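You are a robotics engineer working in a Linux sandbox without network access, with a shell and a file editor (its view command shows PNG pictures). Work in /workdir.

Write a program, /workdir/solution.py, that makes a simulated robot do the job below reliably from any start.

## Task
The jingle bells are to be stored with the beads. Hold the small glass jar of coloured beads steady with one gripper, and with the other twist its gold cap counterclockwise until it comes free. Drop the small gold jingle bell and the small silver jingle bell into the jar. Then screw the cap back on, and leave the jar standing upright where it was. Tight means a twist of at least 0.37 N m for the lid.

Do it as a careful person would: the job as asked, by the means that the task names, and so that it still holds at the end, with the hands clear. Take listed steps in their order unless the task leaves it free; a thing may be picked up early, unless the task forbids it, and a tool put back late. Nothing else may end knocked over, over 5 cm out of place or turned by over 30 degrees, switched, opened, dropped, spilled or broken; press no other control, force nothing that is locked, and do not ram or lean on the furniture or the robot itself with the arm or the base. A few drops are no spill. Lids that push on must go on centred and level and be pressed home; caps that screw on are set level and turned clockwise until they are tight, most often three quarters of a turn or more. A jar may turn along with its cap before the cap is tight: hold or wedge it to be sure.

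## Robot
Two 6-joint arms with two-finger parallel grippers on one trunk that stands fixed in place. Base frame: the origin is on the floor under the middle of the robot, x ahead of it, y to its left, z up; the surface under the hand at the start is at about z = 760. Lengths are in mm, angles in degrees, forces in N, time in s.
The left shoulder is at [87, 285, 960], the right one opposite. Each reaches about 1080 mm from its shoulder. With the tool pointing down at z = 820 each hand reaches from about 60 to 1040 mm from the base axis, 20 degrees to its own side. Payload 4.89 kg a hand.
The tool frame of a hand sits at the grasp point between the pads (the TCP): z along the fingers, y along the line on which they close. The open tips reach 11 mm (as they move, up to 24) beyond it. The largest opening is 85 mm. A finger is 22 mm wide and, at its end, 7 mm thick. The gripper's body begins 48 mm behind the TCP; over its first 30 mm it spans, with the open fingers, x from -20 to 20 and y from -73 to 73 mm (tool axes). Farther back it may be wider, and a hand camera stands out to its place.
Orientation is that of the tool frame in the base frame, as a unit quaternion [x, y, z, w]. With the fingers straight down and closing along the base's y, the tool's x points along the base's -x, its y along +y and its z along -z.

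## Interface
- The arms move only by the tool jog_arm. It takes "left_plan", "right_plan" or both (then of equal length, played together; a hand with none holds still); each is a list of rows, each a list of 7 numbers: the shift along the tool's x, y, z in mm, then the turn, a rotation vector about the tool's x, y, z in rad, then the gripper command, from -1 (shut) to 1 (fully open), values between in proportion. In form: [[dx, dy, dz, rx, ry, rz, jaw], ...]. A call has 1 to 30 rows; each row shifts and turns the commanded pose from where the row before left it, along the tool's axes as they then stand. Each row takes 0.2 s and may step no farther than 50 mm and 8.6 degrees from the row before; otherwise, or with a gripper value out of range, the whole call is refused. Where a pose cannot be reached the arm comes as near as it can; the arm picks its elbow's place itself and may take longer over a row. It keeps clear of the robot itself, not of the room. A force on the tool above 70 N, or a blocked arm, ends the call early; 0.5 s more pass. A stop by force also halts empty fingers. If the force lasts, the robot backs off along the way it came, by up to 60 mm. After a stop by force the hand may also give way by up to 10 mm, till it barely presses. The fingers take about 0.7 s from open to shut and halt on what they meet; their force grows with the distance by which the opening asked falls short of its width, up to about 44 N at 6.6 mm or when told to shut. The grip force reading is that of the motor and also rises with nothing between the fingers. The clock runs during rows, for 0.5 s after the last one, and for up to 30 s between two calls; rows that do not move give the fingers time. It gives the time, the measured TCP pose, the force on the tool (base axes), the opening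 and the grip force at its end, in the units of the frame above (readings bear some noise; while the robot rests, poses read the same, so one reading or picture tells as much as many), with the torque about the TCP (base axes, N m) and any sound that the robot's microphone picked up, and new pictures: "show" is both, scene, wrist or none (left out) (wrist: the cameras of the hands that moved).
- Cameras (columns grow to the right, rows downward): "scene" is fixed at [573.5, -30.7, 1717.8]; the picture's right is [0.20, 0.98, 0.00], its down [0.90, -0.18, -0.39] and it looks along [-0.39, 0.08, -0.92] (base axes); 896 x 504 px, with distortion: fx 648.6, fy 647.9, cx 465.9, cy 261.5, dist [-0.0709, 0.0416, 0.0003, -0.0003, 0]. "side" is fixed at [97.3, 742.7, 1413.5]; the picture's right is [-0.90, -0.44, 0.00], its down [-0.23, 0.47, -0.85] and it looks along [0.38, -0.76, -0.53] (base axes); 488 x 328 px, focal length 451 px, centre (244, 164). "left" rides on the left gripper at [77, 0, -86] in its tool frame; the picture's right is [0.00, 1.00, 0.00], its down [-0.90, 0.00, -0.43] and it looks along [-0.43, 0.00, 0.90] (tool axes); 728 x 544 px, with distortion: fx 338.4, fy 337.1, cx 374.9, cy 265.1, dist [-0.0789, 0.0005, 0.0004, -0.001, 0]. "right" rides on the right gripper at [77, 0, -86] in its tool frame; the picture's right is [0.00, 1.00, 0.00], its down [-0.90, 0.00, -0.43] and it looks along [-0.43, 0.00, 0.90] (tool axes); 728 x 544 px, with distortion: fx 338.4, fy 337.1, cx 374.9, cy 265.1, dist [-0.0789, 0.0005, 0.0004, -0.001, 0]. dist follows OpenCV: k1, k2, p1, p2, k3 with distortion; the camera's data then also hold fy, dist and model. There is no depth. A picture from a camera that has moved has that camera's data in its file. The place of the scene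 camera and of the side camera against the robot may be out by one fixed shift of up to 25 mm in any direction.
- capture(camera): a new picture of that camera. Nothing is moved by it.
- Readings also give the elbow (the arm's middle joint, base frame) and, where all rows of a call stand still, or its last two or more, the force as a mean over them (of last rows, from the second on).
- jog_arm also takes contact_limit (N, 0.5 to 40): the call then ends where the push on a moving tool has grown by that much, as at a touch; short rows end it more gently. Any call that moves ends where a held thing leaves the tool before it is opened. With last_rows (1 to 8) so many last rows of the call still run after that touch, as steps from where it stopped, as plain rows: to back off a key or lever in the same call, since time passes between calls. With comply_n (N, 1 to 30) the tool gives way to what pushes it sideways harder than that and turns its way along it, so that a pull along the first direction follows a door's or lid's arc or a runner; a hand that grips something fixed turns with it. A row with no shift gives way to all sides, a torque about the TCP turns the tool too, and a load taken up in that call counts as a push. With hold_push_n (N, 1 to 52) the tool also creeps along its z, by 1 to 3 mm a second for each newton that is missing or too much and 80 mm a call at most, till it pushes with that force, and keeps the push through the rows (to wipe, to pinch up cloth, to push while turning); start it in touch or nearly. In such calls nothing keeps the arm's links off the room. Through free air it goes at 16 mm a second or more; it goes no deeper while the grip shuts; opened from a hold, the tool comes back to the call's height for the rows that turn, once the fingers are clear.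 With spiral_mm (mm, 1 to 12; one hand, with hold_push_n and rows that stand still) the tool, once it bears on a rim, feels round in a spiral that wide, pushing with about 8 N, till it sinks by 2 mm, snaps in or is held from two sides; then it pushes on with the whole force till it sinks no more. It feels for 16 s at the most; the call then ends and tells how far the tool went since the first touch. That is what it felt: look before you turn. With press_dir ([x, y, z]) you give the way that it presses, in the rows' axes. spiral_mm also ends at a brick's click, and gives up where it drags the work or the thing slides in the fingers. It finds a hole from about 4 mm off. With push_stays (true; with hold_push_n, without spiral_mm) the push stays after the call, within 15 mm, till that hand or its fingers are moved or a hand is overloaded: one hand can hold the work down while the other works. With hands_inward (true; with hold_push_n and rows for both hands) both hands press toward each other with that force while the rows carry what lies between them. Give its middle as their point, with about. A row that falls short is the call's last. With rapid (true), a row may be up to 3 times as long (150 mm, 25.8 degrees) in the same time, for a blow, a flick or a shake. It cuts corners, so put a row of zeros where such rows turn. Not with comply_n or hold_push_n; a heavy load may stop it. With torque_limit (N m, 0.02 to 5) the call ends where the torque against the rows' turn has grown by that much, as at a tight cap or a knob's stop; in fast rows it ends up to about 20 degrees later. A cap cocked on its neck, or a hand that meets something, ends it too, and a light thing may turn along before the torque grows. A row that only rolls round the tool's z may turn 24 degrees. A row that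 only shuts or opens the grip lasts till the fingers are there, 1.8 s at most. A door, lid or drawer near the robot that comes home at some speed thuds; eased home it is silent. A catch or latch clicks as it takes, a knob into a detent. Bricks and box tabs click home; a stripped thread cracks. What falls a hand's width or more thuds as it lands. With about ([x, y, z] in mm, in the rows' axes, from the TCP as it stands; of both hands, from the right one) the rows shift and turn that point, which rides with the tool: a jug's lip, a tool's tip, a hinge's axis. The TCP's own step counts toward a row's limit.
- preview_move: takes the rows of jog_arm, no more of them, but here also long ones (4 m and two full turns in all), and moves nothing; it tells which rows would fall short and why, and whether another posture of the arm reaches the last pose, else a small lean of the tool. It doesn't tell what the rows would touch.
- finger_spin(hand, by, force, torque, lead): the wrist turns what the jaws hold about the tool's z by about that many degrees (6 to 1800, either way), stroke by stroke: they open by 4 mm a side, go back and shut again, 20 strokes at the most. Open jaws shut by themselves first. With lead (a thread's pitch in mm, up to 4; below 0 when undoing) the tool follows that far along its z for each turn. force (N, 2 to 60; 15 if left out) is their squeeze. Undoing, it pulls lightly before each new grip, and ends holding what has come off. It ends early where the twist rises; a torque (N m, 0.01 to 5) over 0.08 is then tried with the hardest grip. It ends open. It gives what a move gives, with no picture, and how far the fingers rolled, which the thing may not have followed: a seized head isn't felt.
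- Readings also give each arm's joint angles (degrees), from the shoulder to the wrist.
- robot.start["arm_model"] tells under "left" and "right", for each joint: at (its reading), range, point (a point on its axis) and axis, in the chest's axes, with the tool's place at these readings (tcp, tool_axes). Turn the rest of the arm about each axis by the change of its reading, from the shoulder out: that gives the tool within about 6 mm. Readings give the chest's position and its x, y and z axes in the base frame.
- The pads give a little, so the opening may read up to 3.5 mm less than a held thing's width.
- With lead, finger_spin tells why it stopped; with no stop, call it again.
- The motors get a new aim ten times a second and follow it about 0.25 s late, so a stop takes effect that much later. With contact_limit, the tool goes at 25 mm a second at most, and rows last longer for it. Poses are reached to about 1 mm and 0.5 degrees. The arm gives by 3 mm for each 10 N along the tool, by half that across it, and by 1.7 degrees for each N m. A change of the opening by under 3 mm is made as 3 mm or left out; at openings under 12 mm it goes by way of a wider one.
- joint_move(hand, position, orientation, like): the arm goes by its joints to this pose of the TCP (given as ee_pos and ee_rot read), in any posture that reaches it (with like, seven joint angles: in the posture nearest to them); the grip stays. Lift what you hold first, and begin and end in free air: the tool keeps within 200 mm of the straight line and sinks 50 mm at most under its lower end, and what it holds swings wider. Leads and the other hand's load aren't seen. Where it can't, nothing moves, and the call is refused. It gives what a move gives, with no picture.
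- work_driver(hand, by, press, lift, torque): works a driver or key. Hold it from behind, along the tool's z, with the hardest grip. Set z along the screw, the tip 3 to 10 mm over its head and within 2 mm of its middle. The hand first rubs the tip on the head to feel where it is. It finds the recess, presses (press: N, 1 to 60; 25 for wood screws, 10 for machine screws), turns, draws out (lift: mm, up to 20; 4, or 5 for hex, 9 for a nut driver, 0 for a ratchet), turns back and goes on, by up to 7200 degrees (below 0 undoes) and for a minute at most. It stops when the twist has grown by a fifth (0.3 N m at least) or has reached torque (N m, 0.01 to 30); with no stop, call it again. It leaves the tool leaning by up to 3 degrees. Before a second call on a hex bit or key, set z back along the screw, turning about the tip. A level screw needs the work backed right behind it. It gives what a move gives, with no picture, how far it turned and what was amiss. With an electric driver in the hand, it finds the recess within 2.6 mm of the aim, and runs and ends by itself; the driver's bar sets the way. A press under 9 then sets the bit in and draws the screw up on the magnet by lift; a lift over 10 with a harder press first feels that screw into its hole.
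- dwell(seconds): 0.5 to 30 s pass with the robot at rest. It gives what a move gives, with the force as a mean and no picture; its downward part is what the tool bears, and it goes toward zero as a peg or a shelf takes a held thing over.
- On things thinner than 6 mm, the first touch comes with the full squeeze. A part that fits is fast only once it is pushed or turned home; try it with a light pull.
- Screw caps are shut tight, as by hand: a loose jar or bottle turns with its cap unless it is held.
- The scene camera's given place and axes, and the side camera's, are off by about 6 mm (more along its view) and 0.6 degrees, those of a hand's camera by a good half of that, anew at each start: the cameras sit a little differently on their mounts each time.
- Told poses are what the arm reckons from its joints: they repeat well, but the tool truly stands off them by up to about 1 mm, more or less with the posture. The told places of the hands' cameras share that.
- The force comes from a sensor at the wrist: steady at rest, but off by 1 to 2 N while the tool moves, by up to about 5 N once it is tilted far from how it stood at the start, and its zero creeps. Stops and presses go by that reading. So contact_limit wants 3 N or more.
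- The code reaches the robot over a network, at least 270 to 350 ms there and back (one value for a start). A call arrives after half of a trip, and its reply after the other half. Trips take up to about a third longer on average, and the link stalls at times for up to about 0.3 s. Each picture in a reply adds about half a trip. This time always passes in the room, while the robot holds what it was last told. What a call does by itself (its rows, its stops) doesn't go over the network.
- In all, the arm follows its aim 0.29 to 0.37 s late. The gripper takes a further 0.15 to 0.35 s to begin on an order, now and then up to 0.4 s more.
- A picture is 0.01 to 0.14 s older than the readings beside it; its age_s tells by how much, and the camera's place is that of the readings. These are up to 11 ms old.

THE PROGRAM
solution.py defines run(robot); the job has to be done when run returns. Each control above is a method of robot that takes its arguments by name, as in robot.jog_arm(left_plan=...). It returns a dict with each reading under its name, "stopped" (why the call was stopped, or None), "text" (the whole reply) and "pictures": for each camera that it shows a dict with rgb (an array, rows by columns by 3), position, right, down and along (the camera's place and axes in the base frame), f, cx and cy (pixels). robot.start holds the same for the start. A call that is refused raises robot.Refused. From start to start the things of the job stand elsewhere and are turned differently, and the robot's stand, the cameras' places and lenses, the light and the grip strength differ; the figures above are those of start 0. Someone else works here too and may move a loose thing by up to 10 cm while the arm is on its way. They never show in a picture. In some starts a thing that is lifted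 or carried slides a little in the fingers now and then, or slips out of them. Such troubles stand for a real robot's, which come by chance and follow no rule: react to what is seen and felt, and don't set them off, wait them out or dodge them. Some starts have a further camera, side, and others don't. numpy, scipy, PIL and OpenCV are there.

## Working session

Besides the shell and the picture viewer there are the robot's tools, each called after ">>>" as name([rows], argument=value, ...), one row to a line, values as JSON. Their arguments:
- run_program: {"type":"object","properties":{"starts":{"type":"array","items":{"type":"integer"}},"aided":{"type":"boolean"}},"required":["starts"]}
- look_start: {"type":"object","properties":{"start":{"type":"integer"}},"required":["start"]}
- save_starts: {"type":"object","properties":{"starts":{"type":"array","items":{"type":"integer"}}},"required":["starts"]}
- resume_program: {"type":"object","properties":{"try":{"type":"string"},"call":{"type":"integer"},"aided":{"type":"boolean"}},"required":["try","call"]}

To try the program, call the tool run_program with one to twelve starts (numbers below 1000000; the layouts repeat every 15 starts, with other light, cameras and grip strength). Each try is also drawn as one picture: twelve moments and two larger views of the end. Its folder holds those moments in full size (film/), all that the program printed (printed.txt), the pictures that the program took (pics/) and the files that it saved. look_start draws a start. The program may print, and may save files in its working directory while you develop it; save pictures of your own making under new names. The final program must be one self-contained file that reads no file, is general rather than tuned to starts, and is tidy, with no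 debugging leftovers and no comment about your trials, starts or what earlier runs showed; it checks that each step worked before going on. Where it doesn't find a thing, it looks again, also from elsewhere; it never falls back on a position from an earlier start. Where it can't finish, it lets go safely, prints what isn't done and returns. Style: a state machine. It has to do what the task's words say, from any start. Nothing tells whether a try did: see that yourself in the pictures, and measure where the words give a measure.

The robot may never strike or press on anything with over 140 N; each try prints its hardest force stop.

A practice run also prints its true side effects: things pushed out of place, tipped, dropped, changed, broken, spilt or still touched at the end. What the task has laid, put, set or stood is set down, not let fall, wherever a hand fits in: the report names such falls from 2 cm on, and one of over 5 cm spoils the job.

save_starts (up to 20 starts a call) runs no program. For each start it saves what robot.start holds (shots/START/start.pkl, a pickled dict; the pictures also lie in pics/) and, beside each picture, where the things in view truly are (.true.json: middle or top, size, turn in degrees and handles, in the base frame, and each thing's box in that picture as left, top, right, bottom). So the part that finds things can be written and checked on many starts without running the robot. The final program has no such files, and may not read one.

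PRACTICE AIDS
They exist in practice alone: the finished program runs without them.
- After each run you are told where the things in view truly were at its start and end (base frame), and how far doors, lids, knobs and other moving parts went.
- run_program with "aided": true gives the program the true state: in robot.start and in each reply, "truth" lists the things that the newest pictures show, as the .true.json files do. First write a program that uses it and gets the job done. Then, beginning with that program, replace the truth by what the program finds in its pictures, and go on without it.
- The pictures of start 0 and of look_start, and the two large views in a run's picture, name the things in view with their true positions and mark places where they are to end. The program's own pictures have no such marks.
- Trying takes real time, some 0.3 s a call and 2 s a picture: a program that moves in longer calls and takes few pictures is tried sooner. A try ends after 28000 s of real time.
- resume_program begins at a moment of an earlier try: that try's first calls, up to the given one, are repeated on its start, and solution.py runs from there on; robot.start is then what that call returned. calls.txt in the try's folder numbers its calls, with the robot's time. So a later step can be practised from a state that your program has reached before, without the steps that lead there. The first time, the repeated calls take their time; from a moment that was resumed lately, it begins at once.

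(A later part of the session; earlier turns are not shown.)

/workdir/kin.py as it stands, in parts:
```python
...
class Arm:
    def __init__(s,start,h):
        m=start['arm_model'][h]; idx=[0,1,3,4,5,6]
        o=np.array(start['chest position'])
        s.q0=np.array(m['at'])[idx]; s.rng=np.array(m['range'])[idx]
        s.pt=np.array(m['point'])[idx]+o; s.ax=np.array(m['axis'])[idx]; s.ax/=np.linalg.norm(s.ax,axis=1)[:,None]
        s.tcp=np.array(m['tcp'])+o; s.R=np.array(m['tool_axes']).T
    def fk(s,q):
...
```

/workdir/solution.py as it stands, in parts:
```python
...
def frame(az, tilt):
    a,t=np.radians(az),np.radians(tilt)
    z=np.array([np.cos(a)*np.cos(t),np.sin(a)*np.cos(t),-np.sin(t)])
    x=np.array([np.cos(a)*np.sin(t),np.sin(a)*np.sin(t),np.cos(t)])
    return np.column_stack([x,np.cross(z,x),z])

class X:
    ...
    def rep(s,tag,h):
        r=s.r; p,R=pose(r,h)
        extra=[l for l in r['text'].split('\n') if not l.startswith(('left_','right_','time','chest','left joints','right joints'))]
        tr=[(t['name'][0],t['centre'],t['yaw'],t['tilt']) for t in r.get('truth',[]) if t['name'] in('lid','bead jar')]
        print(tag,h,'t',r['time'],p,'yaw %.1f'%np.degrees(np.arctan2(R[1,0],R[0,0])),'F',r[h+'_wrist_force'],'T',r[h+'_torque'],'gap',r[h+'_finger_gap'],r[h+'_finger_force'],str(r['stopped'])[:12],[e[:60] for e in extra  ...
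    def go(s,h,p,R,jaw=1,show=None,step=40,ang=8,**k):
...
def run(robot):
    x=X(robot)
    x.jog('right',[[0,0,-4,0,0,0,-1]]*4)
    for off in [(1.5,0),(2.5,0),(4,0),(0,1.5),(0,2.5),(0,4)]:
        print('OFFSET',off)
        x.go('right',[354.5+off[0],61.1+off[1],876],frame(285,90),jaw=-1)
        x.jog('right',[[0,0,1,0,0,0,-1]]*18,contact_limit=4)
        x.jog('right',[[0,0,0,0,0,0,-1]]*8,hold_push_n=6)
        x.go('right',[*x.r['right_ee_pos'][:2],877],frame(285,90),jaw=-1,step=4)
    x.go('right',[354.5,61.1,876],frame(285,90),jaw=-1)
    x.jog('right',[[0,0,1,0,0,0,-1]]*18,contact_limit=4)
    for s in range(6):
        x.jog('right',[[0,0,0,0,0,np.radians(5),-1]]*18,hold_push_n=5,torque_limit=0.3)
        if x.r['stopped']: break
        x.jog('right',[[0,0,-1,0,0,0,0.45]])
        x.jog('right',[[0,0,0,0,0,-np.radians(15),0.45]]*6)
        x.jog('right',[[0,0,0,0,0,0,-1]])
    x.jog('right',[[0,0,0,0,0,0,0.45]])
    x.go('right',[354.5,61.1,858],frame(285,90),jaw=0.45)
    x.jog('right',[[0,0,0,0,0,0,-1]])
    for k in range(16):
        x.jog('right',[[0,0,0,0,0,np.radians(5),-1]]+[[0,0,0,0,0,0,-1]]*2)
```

```bash
cd /workdir
mkdir -p src; cat > src/10_head.py <<'EOF'
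"""Store two jingle bells in a screw-capped jar of beads.

One hand holds the jar from the side. The other unscrews the cap, lays it on the table,
drops the bells in and screws the cap back on. Everything is found with the hand cameras.

Lengths are in mm, angles in degrees, forces in N and torques in N m. A hand's pose is
(x, y, z, yaw, tilt): the fingers point `tilt` below the horizontal toward the bearing `yaw`
and close along a level line; at a tilt of 90 they point down, the camera on the `yaw` side.
"""
import cv2
import numpy as np
from scipy.spatial.distance import cdist
from scipy.spatial.transform import Rotation

# The things of the job.
TABLE = 760.0
JAR_RADIUS = 30.0
RIM = TABLE + 88.0
RING_RADIUS, RING_HEIGHT = 24.5, TABLE + 73.0       # the gold ring at the foot of the neck
CAP_RADIUS, CAP_HEIGHT = 25.5, 15.0
CAP_TOP = TABLE + 91.0                              # screwed down
THREAD_PITCH = 4.0
BELL_RADIUS = 8.0
BELL_HEIGHT = TABLE + BELL_RADIUS

# How they are handled.
OPEN, SHUT = 85.0, 0.0
HOLD_TILT, HOLD_HEIGHT, HOLD_SETBACK = 20.0, TABLE + 38.0, 4.0
STROKE = 45.0               # either side of the hold's bearing, clear of the holding hand's camera
CAP_GAP, BELL_GAP = 66.0, 36.0
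CAP_GRIP = 9.0              # TCP above the cap's top
BELL_GRIP = 18.5            # TCP above the bell's middle
LOOK = 60.0                 # TCP above a thing while it is measured
HIGH = TABLE + 320.0
TIGHT, FIRM = 0.37, 0.68    # the twist asked for, and the one aimed at
EOF
cat > src/20_robot.py <<'EOF'


# ---------------------------------------------------------------- geometry of the robot

def make_pose(xy, z, yaw, tilt=90.0):
    return np.array([xy[0], xy[1], z, yaw, tilt], float)


def tool_axes(pose):
    """The tool's x, y and z axes as columns."""
    yaw, tilt = np.radians(pose[3:])
    ahead = np.array([np.cos(yaw), np.sin(yaw), 0.0])
    up = np.array([0.0, 0.0, 1.0])
    x = np.sin(tilt) * ahead + np.cos(tilt) * up
    y = np.array([np.sin(yaw), -np.cos(yaw), 0.0])
    return np.column_stack([x, y, np.cos(tilt) * ahead - np.sin(tilt) * up])


def backed(pose, distance):
    """The pose drawn back along the fingers."""
    return pose - np.r_[tool_axes(pose)[:, 2] * distance, 0.0, 0.0]


def at_height(pose, z):
    return make_pose(pose, z, *pose[3:])


def steps_between(start, goal, step, turn):
    """Evenly spaced poses after start, up to goal."""
    count = np.ceil(max(1.0, np.linalg.norm((goal - start)[:3]) / step,
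                        np.linalg.norm((goal - start)[3:]) / turn))
    return list(np.linspace(start, goal, int(count) + 1)[1:])


def ball_row(a, b, radius):
    """Balls (x, y, z, radius) that fill a rod from a to b."""
    count = int(np.linalg.norm(np.subtract(b, a)) / (0.8 * radius)) + 2
    return np.column_stack([np.linspace(a, b, count), np.full(count, radius)])


def hand_balls(gap):
    """The gripper with its camera as balls in the tool frame."""
    half = gap / 2
    tip = np.interp(gap, [16, 35, 51, 68, 85], [24, 23, 20.5, 16.7, 11])
    parts = [[[81, 0, -102, 19], [52, 0, -119, 12], [0, 0, -136, 40]],
             ball_row((-44, -8, -96), (-44, 8, -96), 14), ball_row((-44, -8, -115), (-44, 8, -115), 14),
             ball_row((0, -12, -68), (0, 12, -68), 21), ball_row((0, -25, -92), (0, 25, -92), 21)]
    for side in (-1, 1):
        for x in (-5, 5):
            parts.append(ball_row((x, side * (half + 6), tip - 7), (x, side * (half + 6), tip - 35), 8))
        parts.append(ball_row((0, side * (half + 4), tip - 52), (0, side * (half + 20), tip - 54), 15))
        parts.append(ball_row((0, side * (half + 20), tip - 54), (0, side * 59, -80), 14))
    return np.vstack(parts)


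def room_between(balls, others):
    """Least distance between two sets of balls."""
    return float((cdist(balls[:, :3], others[:, :3]) - balls[:, 3:] - others[:, 3]).min())


def room_around(balls, posts):
    """Least distance from balls to upright posts (x, y, top, radius) on the table."""
    if len(posts) == 0:
        return np.inf
    beside = np.maximum(cdist(balls[:, :2], posts[:, :2]) - posts[:, 3], 0)
    above = np.maximum(balls[:, 2:3] - posts[:, 2], 0)
    return float((np.hypot(beside, above) - balls[:, 3:]).min())


class Arm:
    """Kinematics of one arm, from the model that the robot gives."""
    JOINTS = [0, 1, 3, 4, 5, 6]

    def __init__(self, start, name):
        model, chest = start["arm_model"][name], np.array(start["chest position"])
        self.zero = np.array(model["at"])[self.JOINTS]
        self.points = np.array(model["point"])[self.JOINTS] + chest
        self.axes = np.array(model["axis"])[self.JOINTS]
        self.axes /= np.linalg.norm(self.axes, axis=1, keepdims=True)
        self.tcp, self.tool = np.array(model["tcp"]) + chest, np.array(model["tool_axes"]).T
        self.limits = np.array(model["range"])[self.JOINTS] + [8, -8]
        self.limits[4] = [22, 158]      # away from the straight wrist
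        self.limits[3, 1] = 190         # wrist joints above the hand

    def forward(self, joints):
        turns = Rotation.from_rotvec(self.axes * np.radians(joints - self.zero)[:, None]).as_matrix()
        turn, shift, points, axes = np.eye(3), np.zeros(3), [], []
        for point, axis, own in zip(self.points, self.axes, turns):
            points.append(turn @ point + shift)
            axes.append(turn @ axis)
            shift, turn = shift + turn @ (point - own @ point), turn @ own
        return turn @ self.tcp + shift, turn @ self.tool, np.array(points), np.array(axes)

    def solve(self, pose, joints):
        """Joint angles for a pose, in the posture of the given ones; None if out of reach."""
        joints, wanted = np.array(joints, float), tool_axes(pose)
        for _ in range(30):
            tcp, tool, points, axes = self.forward(joints)
            error = np.r_[(pose[:3] - tcp) / 300, cv2.Rodrigues(wanted @ tool.T)[0].ravel()]
            if np.linalg.norm(error) < 2e-3:
                inside = (self.limits[:, 0] < joints) & (joints < self.limits[:, 1])
                return joints if inside.all() else None
            jacobian = np.vstack([np.cross(axes, tcp - points).T / 300, axes.T])
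            change = np.linalg.solve(jacobian.T @ jacobian + 1e-4 * np.eye(6), jacobian.T @ error)
            joints += np.degrees(change * min(1.0, 0.5 / np.abs(change).max()))
        return None

    def balls(self, joints):
        """The links from the shoulder to the gripper as balls."""
        tcp, tool, (_, shoulder, elbow, wrist1, wrist2, _), axes = self.forward(joints)
        upper = elbow - axes[1] * ((elbow - shoulder) @ axes[1])
        middle = tcp - 242 * tool[:, 2]
        return np.vstack([ball_row(shoulder, upper, 58), ball_row(upper, elbow, 66),
                          ball_row(elbow, wrist1, 48), ball_row(wrist1, wrist2, 52),
                          ball_row(wrist2, middle, 52), ball_row(middle - 10 * tool[:, 2], middle, 50),
                          ball_row(middle, tcp - 160 * tool[:, 2], 42)])


# ---------------------------------------------------------------- moving the hands

class Link:
    """The robot together with its latest readings."""

    def __init__(self, robot):
        self.robot, self.reading = robot, robot.start

    def jog(self, plans, **options):
        """Play rows for one hand or both; returns why they were stopped, or None."""
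        length = max(len(rows) for rows in plans.values())
        plans = {hand: rows + [hand.still_row()] * (length - len(rows)) for hand, rows in plans.items()}
        for first in range(0, length, 30):
            chunk = {hand.name + "_plan": rows[first:first + 30] for hand, rows in plans.items()}
            self.reading = self.robot.jog_arm(**chunk, **options)
            if self.reading["stopped"]:
                break
        for hand in plans:
            if self.reading["stopped"] or "hold_push_n" in options or hand.lag() > 4:
                hand.take_measured_pose()
        return self.reading["stopped"]


class Hand:
    """One arm and its gripper; keeps track of the pose and the opening last commanded."""

    def __init__(self, link, name):
        self.link, self.name = link, name
        self.side = 1 if name == "left" else -1
        self.arm = Arm(link.reading, name)
        self.asked_gap = self.gap
        self.camera_offset = np.zeros(3)        # correction of the camera's place, tool frame
        self.pose = make_pose((0, 0), 0, 180)
        self.take_measured_pose()

    def read(self, what):
        return np.array(self.link.reading[f"{self.name}_{what}"], float)

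    @property
    def position(self):
        return self.read("ee_pos")

    @property
    def axes(self):
        return Rotation.from_quat(self.read("ee_rot")).as_matrix()

    @property
    def gap(self):
        return float(self.read("finger_gap"))

    @property
    def joints(self):
        return self.read("joint angles")[Arm.JOINTS]

    def lag(self):
        return np.linalg.norm(self.position - self.pose[:3])

    def take_measured_pose(self):
        axes = self.aim = self.axes
        yaw = np.degrees(np.arctan2(axes[0, 1], -axes[1, 1]))
        yaw += 360 * np.round((self.pose[3] - yaw) / 360)
        self.pose = np.r_[self.position, yaw, np.degrees(np.arctan2(-axes[2, 2], axes[2, 0]))]

    def still_row(self):
        return [0.0] * 6 + [float(np.clip(2 * self.asked_gap / OPEN - 1, -1, 1))]

    def rows_through(self, waypoints, step=35.0, turn=7.5):
        """Rows along straight lines through the waypoints, which become the commanded pose."""
        rows = []
        for waypoint in waypoints:
            for pose in steps_between(self.pose, waypoint, step, turn):
                axes = tool_axes(pose)
                shift = self.aim.T @ (pose - self.pose)[:3]
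                twist = Rotation.from_matrix(self.aim.T @ axes).as_rotvec()
                rows.append([*map(float, shift), *map(float, twist), self.still_row()[6]])
                self.pose, self.aim = pose, axes
        return rows

    def move(self, *waypoints, step=35.0, turn=7.5, rest=0, **options):
        rows = self.rows_through(waypoints, step, turn) + [self.still_row()] * rest
        return self.link.jog({self: rows}, **options)

    def settle(self, pose, within=0.4):
        """Creep until the measured place is the one asked."""
        for _ in range(4):
            miss = pose[:3] - self.position
            if np.linalg.norm(miss[:2]) < within and abs(miss[2]) < 2 * within:
                break
            self.pose = np.r_[self.position, self.pose[3:]]
            self.move(pose, step=5.0, rest=2)

    def grip(self, gap):
        self.asked_gap = gap
        self.link.jog({self: [self.still_row()]})
        return self.gap

    def look(self):
        picture = self.link.robot.capture(camera=self.name)["pictures"][self.name]
        return View(picture, self.axes @ self.camera_offset)

    def shape(self, pose=None, joints=None, gap=None):
        """(balls of the gripper, balls of the arm), as they are now or as they would be."""
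        pose = self.pose if pose is None else pose
        gripper = hand_balls(self.gap if gap is None else gap)
        gripper[:, :3] = gripper[:, :3] @ tool_axes(pose).T + pose[:3]
        return gripper, self.arm.balls(self.joints if joints is None else joints)

    def room(self, poses, posts, other=None, gap=None, joints=None):
        """Least clearance at the poses, taken in turn, from posts, the table and other balls."""
        least, joints = np.inf, self.joints if joints is None else joints
        for pose in poses:
            joints = self.arm.solve(pose, joints)
            if joints is None:
                return -np.inf
            gripper, arm = self.shape(pose, joints, gap)
            balls = np.vstack([gripper, arm])
            least = min(least, room_around(balls, posts), (arm[:, 2] - arm[:, 3]).min() - TABLE)
            if other is not None:
                least = min(least, room_between(balls, other) - ARM_MARGIN)
        return least

    def seed(self, pose):
        """Joint angles near those for a pose, with the elbow up and the wrist unwound."""
        reach = pose[:2] - self.arm.points[0, :2]
        swing = -self.side * np.degrees(np.arctan2(reach[1], reach[0])) - 15
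        down = self.arm.solve(at_height(make_pose(pose, 0, pose[3]), HIGH),
                              [swing, 0, 110, 110, 90, swing + self.side * (pose[3] - 180)])
        return self.joints if down is None else down
EOF
echo 'ARM_MARGIN = 10.0           # extra room kept between the two arms' >> src/10_head.py
cat > src/30_view.py <<'EOF'


# ---------------------------------------------------------------- seeing

class View:
    """A picture with the model of its camera."""

    def __init__(self, picture, offset=0.0):
        self.rgb = np.asarray(picture["rgb"], np.float32)
        self.position = np.array(picture["position"], float) + offset
        self.axes = np.array([picture["right"], picture["down"], picture["along"]], float)
        self.focal = np.array([picture["f"], picture.get("fy", picture["f"])])
        self.centre = np.array([picture["cx"], picture["cy"]])
        self.dist = np.array(picture.get("dist", np.zeros(5)), float)
EOF
cat > src/50_job_aided.py <<'EOF'

class Trouble(Exception):
    pass

def run(robot):
    robot = Spy(robot)
    link = Link(robot)
    L, R = Hand(link, 'left'), Hand(link, 'right')
    T = robot.thing
    def tag(s): robot.tag = s; print('==', s)
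    tag('survey')
    for x, y in [(340, -140), (340, -50), (490, -50), (490, -140)]:
        link.jog({R: R.rows_through([make_pose((x, y), HIGH, 180)]), L: L.rows_through([make_pose((x, y + 340), HIGH, 180)])})
        L.look(); R.look()
    def posts(skip=()):
        out = []
        for n, r in (('bead bowl', 52), ('ornament stand', 55), ('bead jar', 30), ('lid', 26)):
            for t in robot.all(n):
                if n not in skip: out.append([*t['centre'][:2], t['foot_top_z'][1], r])
        for i, t in enumerate(robot.all('jingle bell')):
            if i not in skip: out.append([*t['centre'][:2], t['foot_top_z'][1], 9])
        return np.array(out)
    def grasps(hand, xy, z, gap, ps, other):
        best = (-np.inf, None, -np.inf)
        for tilt in (90, 75, 105):
            for yaw in range(75, 286, 15):
                g = backed(make_pose(xy, z, yaw, tilt), BELL_GRIP)
                room = hand.room([backed(g, 45), g], ps, other, gap, hand.seed(g))
                score = min(room, 25) - 0.03 * abs(yaw - 180) - 0.5 * abs(tilt - 90)
                if score > best[0]: best = (score, g, room)
            if best[2] > 15: break
        return best[1], best[2]
    def travel(hand, goal, ps, other, step=35):
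        other = np.vstack(other.shape())
        need = min(15, hand.room([hand.pose], ps, other) - 1, hand.room([goal], ps, other, joints=hand.seed(goal)) - 1)
        best = (-np.inf, None)
        low = max(hand.pose[2], goal[2])
        for z in list(np.arange(low, HIGH, 30)) + [HIGH]:
            way = [at_height(hand.pose, z), at_height(goal, z), goal]
            poses = sum([steps_between(a, b, 25, 12) for a, b in zip([hand.pose] + way, way)], [])
            room = hand.room(poses, ps, other)
            if room > best[0]: best = (room, way)
            if room >= need: break
        print('travel', hand.name, goal.round(), 'z', best[1] and best[1][0][2], 'room', round(best[0], 1), 'need', round(need, 1))
        return hand.move(*best[1], step=step)
    rest = lambda h: make_pose((400, 400 * h.side), HIGH, 180)
    jar = T('bead jar')
    best = (-np.inf,)
    for H, W in ((L, R), (R, L)):
        for a in np.arange(15, 100, 7.5):
            az = 180 + H.side * a
            g = backed(make_pose(jar, HOLD_HEIGHT, az, HOLD_TILT), HOLD_SETBACK)
            path = steps_between(make_pose(backed(g, 110), HIGH, az), backed(g, 110), 60, 15) + [backed(g, 55), g]
            env = H.room(path, posts(('bead jar', 'lid')), None, OPEN, H.seed(path[0]))
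            if env < 0: continue
            q = H.seed(path[0])
            for p in path: q = H.arm.solve(p, q)
            grip, arm = H.shape(g, q, 60)
            caps = [make_pose(jar, CAP_TOP + CAP_GRIP, az + s) for s in (-STROKE, 0, STROKE)]
            turn = W.room(caps, posts(('bead jar', 'lid')), arm, CAP_GAP, W.seed(caps[0]))
            bells = [grasps(W, t['centre'], BELL_HEIGHT, BELL_GAP, posts((i,)), np.vstack([grip, arm]))[1] for i, t in enumerate(robot.all('jingle bell'))]
            score = 2 * min(env, 25) + 2 * min(turn, 20) + 15 * sum(b > 8 for b in bells) - 0.1 * abs(a - 55) + (5 if H is L else 0)
            print(H.name, az, 'env %.0f turn %.0f' % (env, turn), np.round(bells), q.round(), round(score))
            if score > best[0]: best = (score, H, W, az)
    _, H, W, az = best
    print('PLAN', H.name, az)
    def hold():
        tag('hold')
        travel(W, rest(W), posts(), H)
        for k in range(3):
            g = backed(make_pose(T('bead jar'), HOLD_HEIGHT, az, HOLD_TILT), HOLD_SETBACK)
            travel(H, at_height(backed(g, 110), 930), posts(), W); H.look()
            H.move(backed(g, 110)); H.look()
            if np.linalg.norm(T('bead jar')[:2] - backed(g, -HOLD_SETBACK)[:2]) > 5: continue
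            H.move(backed(g, 55), step=20); H.look()
            if np.linalg.norm(T('bead jar')[:2] - backed(g, -HOLD_SETBACK)[:2]) > 5: continue
            H.move(g, step=12); H.look()
            break
        H.grip(SHUT); tag('held'); H.look()
    def let_go():
        H.grip(OPEN); H.move(backed(H.pose, 110), step=20)
        travel(H, rest(H), posts(), W)
    hold()
    tag('cap_hover')
    W.asked_gap = CAP_GAP
    jar = T('bead jar')
    travel(W, make_pose(jar, CAP_TOP + LOOK, az + STROKE), posts(), H); W.look()
    W.move(make_pose(jar, CAP_TOP + LOOK, az - STROKE), turn=15); W.look()
    tag('unscrew')
    z = CAP_TOP + CAP_GRIP
    for k in range(8):
        W.move(make_pose(jar, z, az - STROKE), step=12, turn=15)
        W.grip(SHUT)
        z += 1
        W.move(make_pose(jar, z, az + STROKE), turn=7.5, rest=2)
        if k == 0: tag('cap_in_hand'); W.look(); tag('unscrew')
        f0 = W.read('wrist_force')[2]
        W.move(make_pose(jar, z + 3, az + STROKE), step=1.5, rest=3)
        if W.read('wrist_force')[2] > -3: break
        W.move(make_pose(jar, z, az + STROKE))
        W.grip(CAP_GAP - 4)
    W.move(make_pose(jar, RIM + CAP_HEIGHT + CAP_GRIP + 10, az + STROKE), step=6)
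    tag('cap_lifted'); W.look()
    best = (-np.inf,)
    other = np.vstack(H.shape())
    for d in (100, 130):
        for a in range(0, 360, 20):
            xy = jar[:2] + d * np.array([np.cos(np.radians(a)), np.sin(np.radians(a))])
            if xy[0] < min(285, jar[0] + 20): continue
            for yaw in (az + STROKE, az, az - STROKE):
                g = make_pose(xy, TABLE + CAP_HEIGHT + CAP_GRIP, yaw)
                room = W.room([g], posts(), other, CAP_GAP, W.seed(g))
                room = min(room, min(np.linalg.norm(np.array(t['centre'][:2]) - xy) - 60 for t in robot.all('jingle bell')))
                score = min(room, 25) - 0.05 * d
                if score > best[0]: best = (score, g)
    park = best[1]
    travel(W, at_height(park, park[2] + 8), posts(('lid',)), H, step=20)
    tag('cap_carried'); W.look()
    W.move(at_height(park, park[2] - 4), step=1.5, contact_limit=4)
    W.grip(CAP_GAP)
    W.move(at_height(park, TABLE + CAP_HEIGHT + LOOK), step=20)
    tag('cap_parked'); W.look(); H.look()
    holding = True
    for i in range(2):
        for attempt in range(4):
            tag('bell_hover')
            b = np.array(robot.all('jingle bell')[i]['centre'])
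            if b[2] < 760 or b[2] > 780: break
            W.asked_gap = BELL_GAP
            g, room = grasps(W, b, BELL_HEIGHT, BELL_GAP, posts((i,)), np.vstack(H.shape()))
            print('bell room', room, g)
            if room < 8 and holding:
                travel(W, at_height(W.pose, 950), posts(), H); let_go(); holding = False
                g, room = grasps(W, b, BELL_HEIGHT, BELL_GAP, posts((i,)), np.vstack(H.shape()))
                print('bell room', room, g)
            travel(W, backed(g, LOOK - BELL_GRIP), posts((i,)), H); W.look()
            if np.linalg.norm(np.array(robot.all('jingle bell')[i]['centre']) - b) > 3: continue
            W.move(g, step=10, contact_limit=8)
            tag('bell_low'); W.look()
            if W.grip(SHUT) < 10:
                W.grip(BELL_GAP); W.move(backed(g, 45)); continue
            W.move(backed(g, 30), step=15)
            tag('bell_in_hand'); W.look()
            jar = T('bead jar')
            stop = travel(W, make_pose(jar, RIM + 34, az), posts((i,)), H, step=20)
            if W.gap < 10 or stop:
                W.grip(BELL_GAP); W.look(); continue
            W.move(make_pose(jar, RIM + 27, az), step=4)
            tag('bell_over'); W.look()
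            if holding: H.look()
            W.grip(BELL_GAP)
            W.move(make_pose(jar, RING_HEIGHT + LOOK, az + STROKE))
            tag('bell_dropped'); W.look()
            if holding: H.look()
            W.move(make_pose(jar[:2] - 60 * tool_axes(W.pose)[:2, 0] , RIM + 100, az + STROKE))
            tag('bell_dropped_top'); W.look()
    if not holding: hold()
    for attempt in range(3):
        tag('cap_fetch')
        W.asked_gap = CAP_GAP
        cap = T('lid')
        travel(W, make_pose(cap, TABLE + CAP_HEIGHT + LOOK, park[3]), posts(('lid',)), H); W.look()
        if np.linalg.norm(T('lid') - cap) > 3: continue
        W.move(make_pose(cap, park[2], park[3]), step=12, contact_limit=8)
        W.grip(SHUT)
        tag('cap_regripped'); W.look()
        jar = T('bead jar')
        stop = travel(W, make_pose(jar, RIM + CAP_HEIGHT + CAP_GRIP + 8, az + STROKE), posts(('lid',)), H, step=20)
        if stop or W.gap < 40: continue
        tag('cap_over'); W.look(); H.look()
        break
    tag('seat')
    W.settle(make_pose(W.position[:2] + jar[:2] - T('lid')[:2], RIM + CAP_HEIGHT + CAP_GRIP + 3, az + STROKE))
    W.move(at_height(W.pose, CAP_TOP + CAP_GRIP - 2), step=1, contact_limit=4)
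    if W.position[2] > CAP_TOP + CAP_GRIP + 7:
        link.jog({W: [W.still_row()] * 3}, hold_push_n=6, spiral_mm=4)
    xy = W.position[:2]
    tag('screw')
    for k in range(6):
        stop = W.move(make_pose(W.pose, W.pose[2], az - STROKE), turn=5, hold_push_n=5, torque_limit=0.3)
        if stop: break
        z = W.position[2]
        W.grip(CAP_GAP - 4)
        W.take_measured_pose()
        W.move(make_pose(xy, z, az + STROKE), turn=15)
        W.grip(SHUT)
    W.grip(CAP_GAP - 4); W.take_measured_pose()
    W.move(make_pose(xy, CAP_TOP + CAP_GRIP, az + STROKE), turn=15); W.grip(SHUT)
    for k in range(15):
        W.move(W.pose - [0, 0, 0, 3, 0], rest=2)
        if W.read('torque')[2] > FIRM: break
    W.grip(CAP_GAP)
    W.move(at_height(W.pose, CAP_TOP + LOOK))
    tag('closed'); W.look(); H.look()
    travel(W, rest(W), posts(), H)
    H.grip(OPEN); H.move(backed(H.pose, 110), step=20); tag('end'); H.look()
    travel(H, rest(H), posts(), W)
EOF
cat > src/90_spy.py <<'EOF'


import json, time
class Spy:
    """dev only: logs calls, truth and pictures"""
    def __init__(s, robot):
        s.r, s.start, s.Refused = robot, robot.start, robot.Refused
        s.things, s.tag, s.count, s.n = {}, 'start', {}, 0
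        s.log = open('piclog.jsonl', 'w'); s.last = robot.start
        s.note(robot.start)
    def note(s, r):
        seen = {}
        for t in r.get('truth', []):
            if 'centre' in t: seen.setdefault(t['name'], []).append(t)
        for n, ts in seen.items():
            if n not in ('bead jar', 'lid', 'jingle bell', 'bead bowl', 'ornament stand'): continue
            old = s.things.setdefault(n, [])
            D = lambda a, b: np.linalg.norm(np.subtract(a['centre'], b['centre']))
            if len(old) == 2 and len(ts) == 2:
                if D(old[0], ts[0]) + D(old[1], ts[1]) > D(old[0], ts[1]) + D(old[1], ts[0]): ts = ts[::-1]
                pairs = [(0, ts[0]), (1, ts[1])]
            elif len(old) < len(ts):
                s.things[n] = ts; continue
            else:
                pairs = [(int(np.argmin([D(o, t) for o in old])), t) for t in ts]
            for i, t in pairs:
                if D(old[i], t) > 1.5 or abs(old[i]['tilt'] - t['tilt']) > 2:
                    print('   MOVED', n, i, old[i]['centre'], '->', t['centre'], 'tilt', t['tilt'])
                old[i] = t
        for c in r.get('pictures', {}):
            s.count[c] = s.count.get(c, -1) + 1
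            k = c if c in ('left', 'right') else 'left'
            s.log.write(json.dumps(dict(cam=c, n=s.count[c], tag=s.tag, call=s.n, things=s.things, pos=s.last[k + '_ee_pos'], rot=s.last[k + '_ee_rot'], gap=s.last[k + '_finger_gap'])) + '\n'); s.log.flush()
    def all(s, n): return s.things.get(n, [])
    def thing(s, n): return np.array(s.things[n][0]['centre'])
    def __getattr__(s, name):
        def call(**k):
            r = getattr(s.r, name)(**k); s.n += 1
            if 'time' in r:
                s.last = r
                extra = [l[:150] for l in r['text'].split('\n') if not l.startswith(('left_', 'right_', 'time', 'chest', 'left joints', 'right joints'))]
                for h in ('left', 'right'):
                    if h + '_plan' in k or name != 'jog_arm':
                        A = Rotation.from_quat(r[h + '_ee_rot']).as_matrix()
                        print(' #%d %.0fs %s n%d' % (s.n, r['time'], h[0], len(k.get(h + '_plan', []))), r[h + '_ee_pos'], 'yaw %.1f' % (np.degrees(np.arctan2(A[0, 1], -A[1, 1])) % 360), 'F', r[h + '_wrist_force'], 'Tz', r[h + '_torque'][2], 'gap', r[h + '_finger_gap'], r[h + '_finger_force'], ' '.join(extra))
            s.note(r)
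            return r
        return call
EOF
cat src/10_head.py src/20_robot.py src/30_view.py src/50_job_aided.py src/90_spy.py > solution.py; python3 -c "import solution"
```

```text
(no output)
```

>>> run_program(starts=[0], aided=true)

```text
start 0: the program ran to its end; ended at 273 s after 140 calls; force stops 0; side effects: none; picture: runs/007_start0/film.png
truly, at the start (base frame, mm): bead jar middle [354.0, 61.0, 804.0], turned 30.0 degrees; jingle bell middle [337.0, 204.0, 770.0], turned 94.0 degrees; jingle bell middle [407.0, -121.0, 770.0], turned -121.0 degrees; ornament stand middle [572.0, -180.0, 864.0], turned 90.0 degrees; bead bowl middle [468.0, 0.0, 783.0], turned 90.0 degrees; pipe cleaner middle [603.0, 278.0, 763.0]; pipe cleaner middle [632.0, 277.0, 763.0]; gift box lid middle [720.0, -180.0, 769.0], turned 93.0 degrees; lid middle [354.0, 61.0, 844.0], turned 29.0 degrees; star ornament middle [536.0, -345.0, 762.0], turned 110.0 degrees; rubber stamp middle [720.0, -330.0, 799.0], turned 158.0 degrees; coiling dowel middle [685.0, 230.0, 765.0], turned 94.0 degrees
truly, at the end (base frame, mm): bead jar middle [354.0, 61.0, 804.0], turned 29.0 degrees; jingle bell middle [363.0, 52.0, 791.0], turned -177.0 degrees; jingle bell middle [346.0, 54.0, 798.0], turned -10.0 degrees; sponge middle [550.0, -450.0, 776.0]; star ornament middle [536.0, -345.0, 762.0], turned 110.0 degrees; pipe cleaner middle [603.0, 278.0, 763.0]; pipe cleaner middle [632.0, 277.0, 763.0]; ornament stand middle [572.0, -180.0, 864.0], turned 90.0 degrees; lid middle [354.0, 61.0, 844.0], turned 125.0 degrees; rubber stamp middle [720.0, -330.0, 799.0], turned 158.0 degrees
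06 gap 50.9 44.2 stopped in row 13 (right hand): the force on the tool changed by as much as was asked; the commanded pose now lies on the row's line, as far along as 
   MOVED lid 0 [354.0, 60.0, 859.0] -> [354.0, 61.0, 847.0] tilt 0
== screw
 #116 219s r n18 [354.5, 60.6, 862.2] yaw 210.3 F [-0.9, -2.1, 5.0] Tz 0.09 gap 50.9 43.7 
 #117 221s r n1 [354.5, 60.5, 862.2] yaw 210.3 F [0.0, -1.3, 0.1] Tz 0.05 gap 62.4 0.1 
 #118 223s r n6 [354.3, 60.2, 860.5] yaw 300.0 F [-0.3, -1.4, -0.3] Tz 0.03 gap 62.4 0.1 
 #119 225s r n1 [354.3, 60.3, 860.8] yaw 299.7 F [-1.1, -1.6, 2.5] Tz 0.03 gap 50.4 43.7 
 #120 230s r n18 [354.0, 60.4, 859.6] yaw 209.8 F [-0.6, -1.6, 4.9] Tz 0.09 gap 50.4 43.3 
 #121 232s r n1 [353.9, 60.4, 859.6] yaw 209.8 F [-0.4, -0.9, -0.2] Tz 0.04 gap 62.1 0.0 
 #122 234s r n7 [354.6, 60.5, 857.7] yaw 300.3 F [-0.2, -1.2, -0.4] Tz 0.02 gap 62.1 0.1 
 #123 237s r n1 [354.5, 60.4, 857.9] yaw 300.3 F [-0.2, -1.0, -0.2] Tz 0.04 gap 50.9 43.0 
 #124 241s r n18 [354.1, 60.6, 857.1] yaw 225.6 F [0.5, 0.2, -0.8] Tz -0.25 gap 50.9 43.4 stopped in row 16 (right hand): the torque grew by the amount asked; the commanded pose is now the measured one
 #125 243s r n1 [354.1, 60.6, 857.1] yaw 226.7 F [0.3, -0.8, -0.5] Tz 0.05 gap 62.4 0.0 
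 #126 245s r n5 [354.0, 60.7, 860.5] yaw 299.8 F [-0.2, -0.2, -0.3] Tz 0.03 gap 62.4 0.0 
 #127 247s r n1 [353.9, 60.5, 860.7] yaw 299.7 F [-0.3, -0.7, 2.2] Tz 0.04 gap 50.9 43.4 
 #128 249s r n3 [353.7, 60.5, 860.7] yaw 297.8 F [-0.6, -2.1, 2.3] Tz 0.47 gap 50.9 42.8 
 #129 250s r n3 [353.7, 60.4, 860.6] yaw 294.7 F [-0.3, -1.9, 1.9] Tz 0.52 gap 50.9 42.9 
 #130 252s r n3 [353.7, 60.3, 860.6] yaw 292.0 F [-0.5, -1.7, 2.8] Tz 0.59 gap 50.9 43.1 
 #131 254s r n3 [353.6, 60.2, 860.6] yaw 289.0 F [-0.3, -2.0, -0.3] Tz 0.7 gap 50.9 43.1 
 #132 255s r n1 [353.6, 60.2, 860.6] yaw 287.8 F [0.0, -0.9, -0.3] Tz 0.05 gap 66.4 0.1 
 #133 257s r n2 [353.6, 60.0, 910.6] yaw 287.8 F [0.3, -0.7, -0.6] Tz 0.02 gap 66.4 0.1 
== closed
travel right [ 400. -400. 1080.  180.   90.] z 1080.0 room 20.5 need 15
 #136 263s r n21 [398.7, -399.9, 1080.2] yaw 180.0 F [-0.4, -1.5, -0.8] Tz 0.04 gap 66.4 0.1 
 #137 265s l n1 [354.9, 64.1, 799.2] yaw 254.0 F [0.5, -0.1, -1.4] Tz 0.01 gap 84.8 0.0 
 #138 267s l n6 [383.3, 163.0, 837.2] yaw 254.2 F [0.3, -0.7, -1.4] Tz 0.0 gap 84.8 0.1 
== end
travel left [ 400.  400. 1080.  180.   90.] z 1080.0 room 76.2 need 15
 #140 273s l n22 [404.8, 399.2, 1080.5] yaw 179.2 F [-0.1, -0.6, -1.5] Tz -0.01 gap 84.8 0.2
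```

```bash
cd /workdir; ls runs/007_start0; grep -v '^ #' runs/007_start0/printed.txt | cut -c1-150 | head -90
```

```text
calls.txt
film
film.png
piclog.jsonl
pics
printed.txt
solution.py
== survey
left 232.5 env 3 turn 49 [16. 37.] [  5.  32. 123.  99.  37.  29.] 82
left 240.0 env 12 turn 49 [ 3. 37.] [  3.  31. 129. 108.  33.  34.] 83
left 247.5 env 21 turn 49 [-17.  37.] [  2.  30. 135. 120.  29.  42.] 101
left 255.0 env 22 turn 49 [-24.  37.] [  0.  30. 141. 137.  25.  52.] 102
PLAN left 255.0
== hold
travel right [ 400. -400. 1080.  180.   90.] z 1080.0 room 102.3 need 15
travel left [382. 164. 930. 255.  20.] z 1080.0 room 106.5 need 15
== held
== cap_hover
travel right [354.  61. 911. 300.  90.] z 1080.0 room 9.0 need 8.0
== unscrew
== cap_in_hand
== unscrew
   MOVED lid 0 [354.0, 61.0, 848.0] -> [354.0, 61.0, 851.0] tilt 0
   MOVED lid 0 [354.0, 61.0, 851.0] -> [354.0, 61.0, 866.0] tilt 0
== cap_lifted
travel right [289. -52. 792. 300.  90.] z 882.0 room 7.4 need 6.4
   MOVED lid 0 [354.0, 61.0, 865.0] -> [289.0, -52.0, 776.0] tilt 0
== cap_carried
   MOVED lid 0 [289.0, -52.0, 776.0] -> [289.0, -52.0, 768.0] tilt 0
== cap_parked
== bell_hover
bell room -23.63337232289685 [332.375      202.76073499 785.86962779 195.         105.        ]
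travel right [289. -52. 950. 300.  90.] z 950.0 room 56.8 need 15
travel left [ 400.  400. 1080.  180.   90.] z 1080.0 room 69.9 need 15
bell room 44.694731223034 [337.  204.  786.5 180.   90. ]
travel right [337. 204. 828. 180.  90.] z 950.0 room 60.6 need 15
== bell_low
   MOVED jingle bell 0 [337.0, 204.0, 770.0] -> [337.0, 204.0, 800.0] tilt 1
== bell_in_hand
travel right [354.  61. 882. 255.  90.] z 882.0 room 9.0 need 8.0
   MOVED jingle bell 0 [337.0, 204.0, 800.0] -> [354.0, 62.0, 866.0] tilt 1
   MOVED jingle bell 0 [354.0, 62.0, 866.0] -> [354.0, 62.0, 858.0] tilt 1
== bell_over
   MOVED jingle bell 0 [354.0, 62.0, 859.0] -> [364.0, 52.0, 793.0] tilt 68
== bell_dropped
== bell_dropped_top
== bell_hover
== bell_hover
bell room 37.1061495563609 [ 407.  -121.   786.5  180.    90. ]
travel right [ 407. -121.  828.  180.   90.] z 948.0 room 52.2 need 15
== bell_low
   MOVED jingle bell 1 [407.0, -121.0, 770.0] -> [407.0, -121.0, 800.0] tilt 1
== bell_in_hand
travel right [354.  61. 882. 255.  90.] z 882.0 room 9.0 need 8.0
   MOVED jingle bell 1 [407.0, -121.0, 800.0] -> [354.0, 61.0, 866.0] tilt 1
   MOVED jingle bell 1 [354.0, 61.0, 866.0] -> [354.0, 60.0, 858.0] tilt 1
== bell_over
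   MOVED jingle bell 1 [354.0, 60.0, 859.0] -> [353.0, 59.0, 799.0] tilt 66
== bell_dropped
== bell_dropped_top
== bell_hover
== hold
travel right [ 400. -400. 1080.  180.   90.] z 1080.0 room 102.3 need 15
   MOVED jingle bell 1 [353.0, 59.0, 799.0] -> [352.0, 58.0, 798.0] tilt 63
travel left [382. 164. 930. 255.  20.] z 1080.0 room 106.4 need 15
== held
== cap_fetch
travel right [289. -52. 835. 300.  90.] z 1080.0 room 56.7 need 15
   MOVED jingle bell 1 [352.0, 57.0, 798.0] -> [348.0, 55.0, 799.0] tilt 39
== cap_regripped
travel right [354.  61. 880. 300.  90.] z 880.0 room 7.2 need 6.2
   MOVED lid 0 [289.0, -52.0, 768.0] -> [353.0, 61.0, 864.0] tilt 0
== cap_over
== seat
   MOVED lid 0 [353.0, 61.0, 864.0] -> [355.0, 61.0, 859.0] tilt 0
   MOVED lid 0 [354.0, 60.0, 859.0] -> [354.0, 61.0, 847.0] tilt 0
== screw
== closed
travel right [ 400. -400. 1080.  180.   90.] z 1080.0 room 20.5 need 15
== end
travel left [ 400.  400. 1080.  180.   90.] z 1080.0 room 76.2 need 15
```

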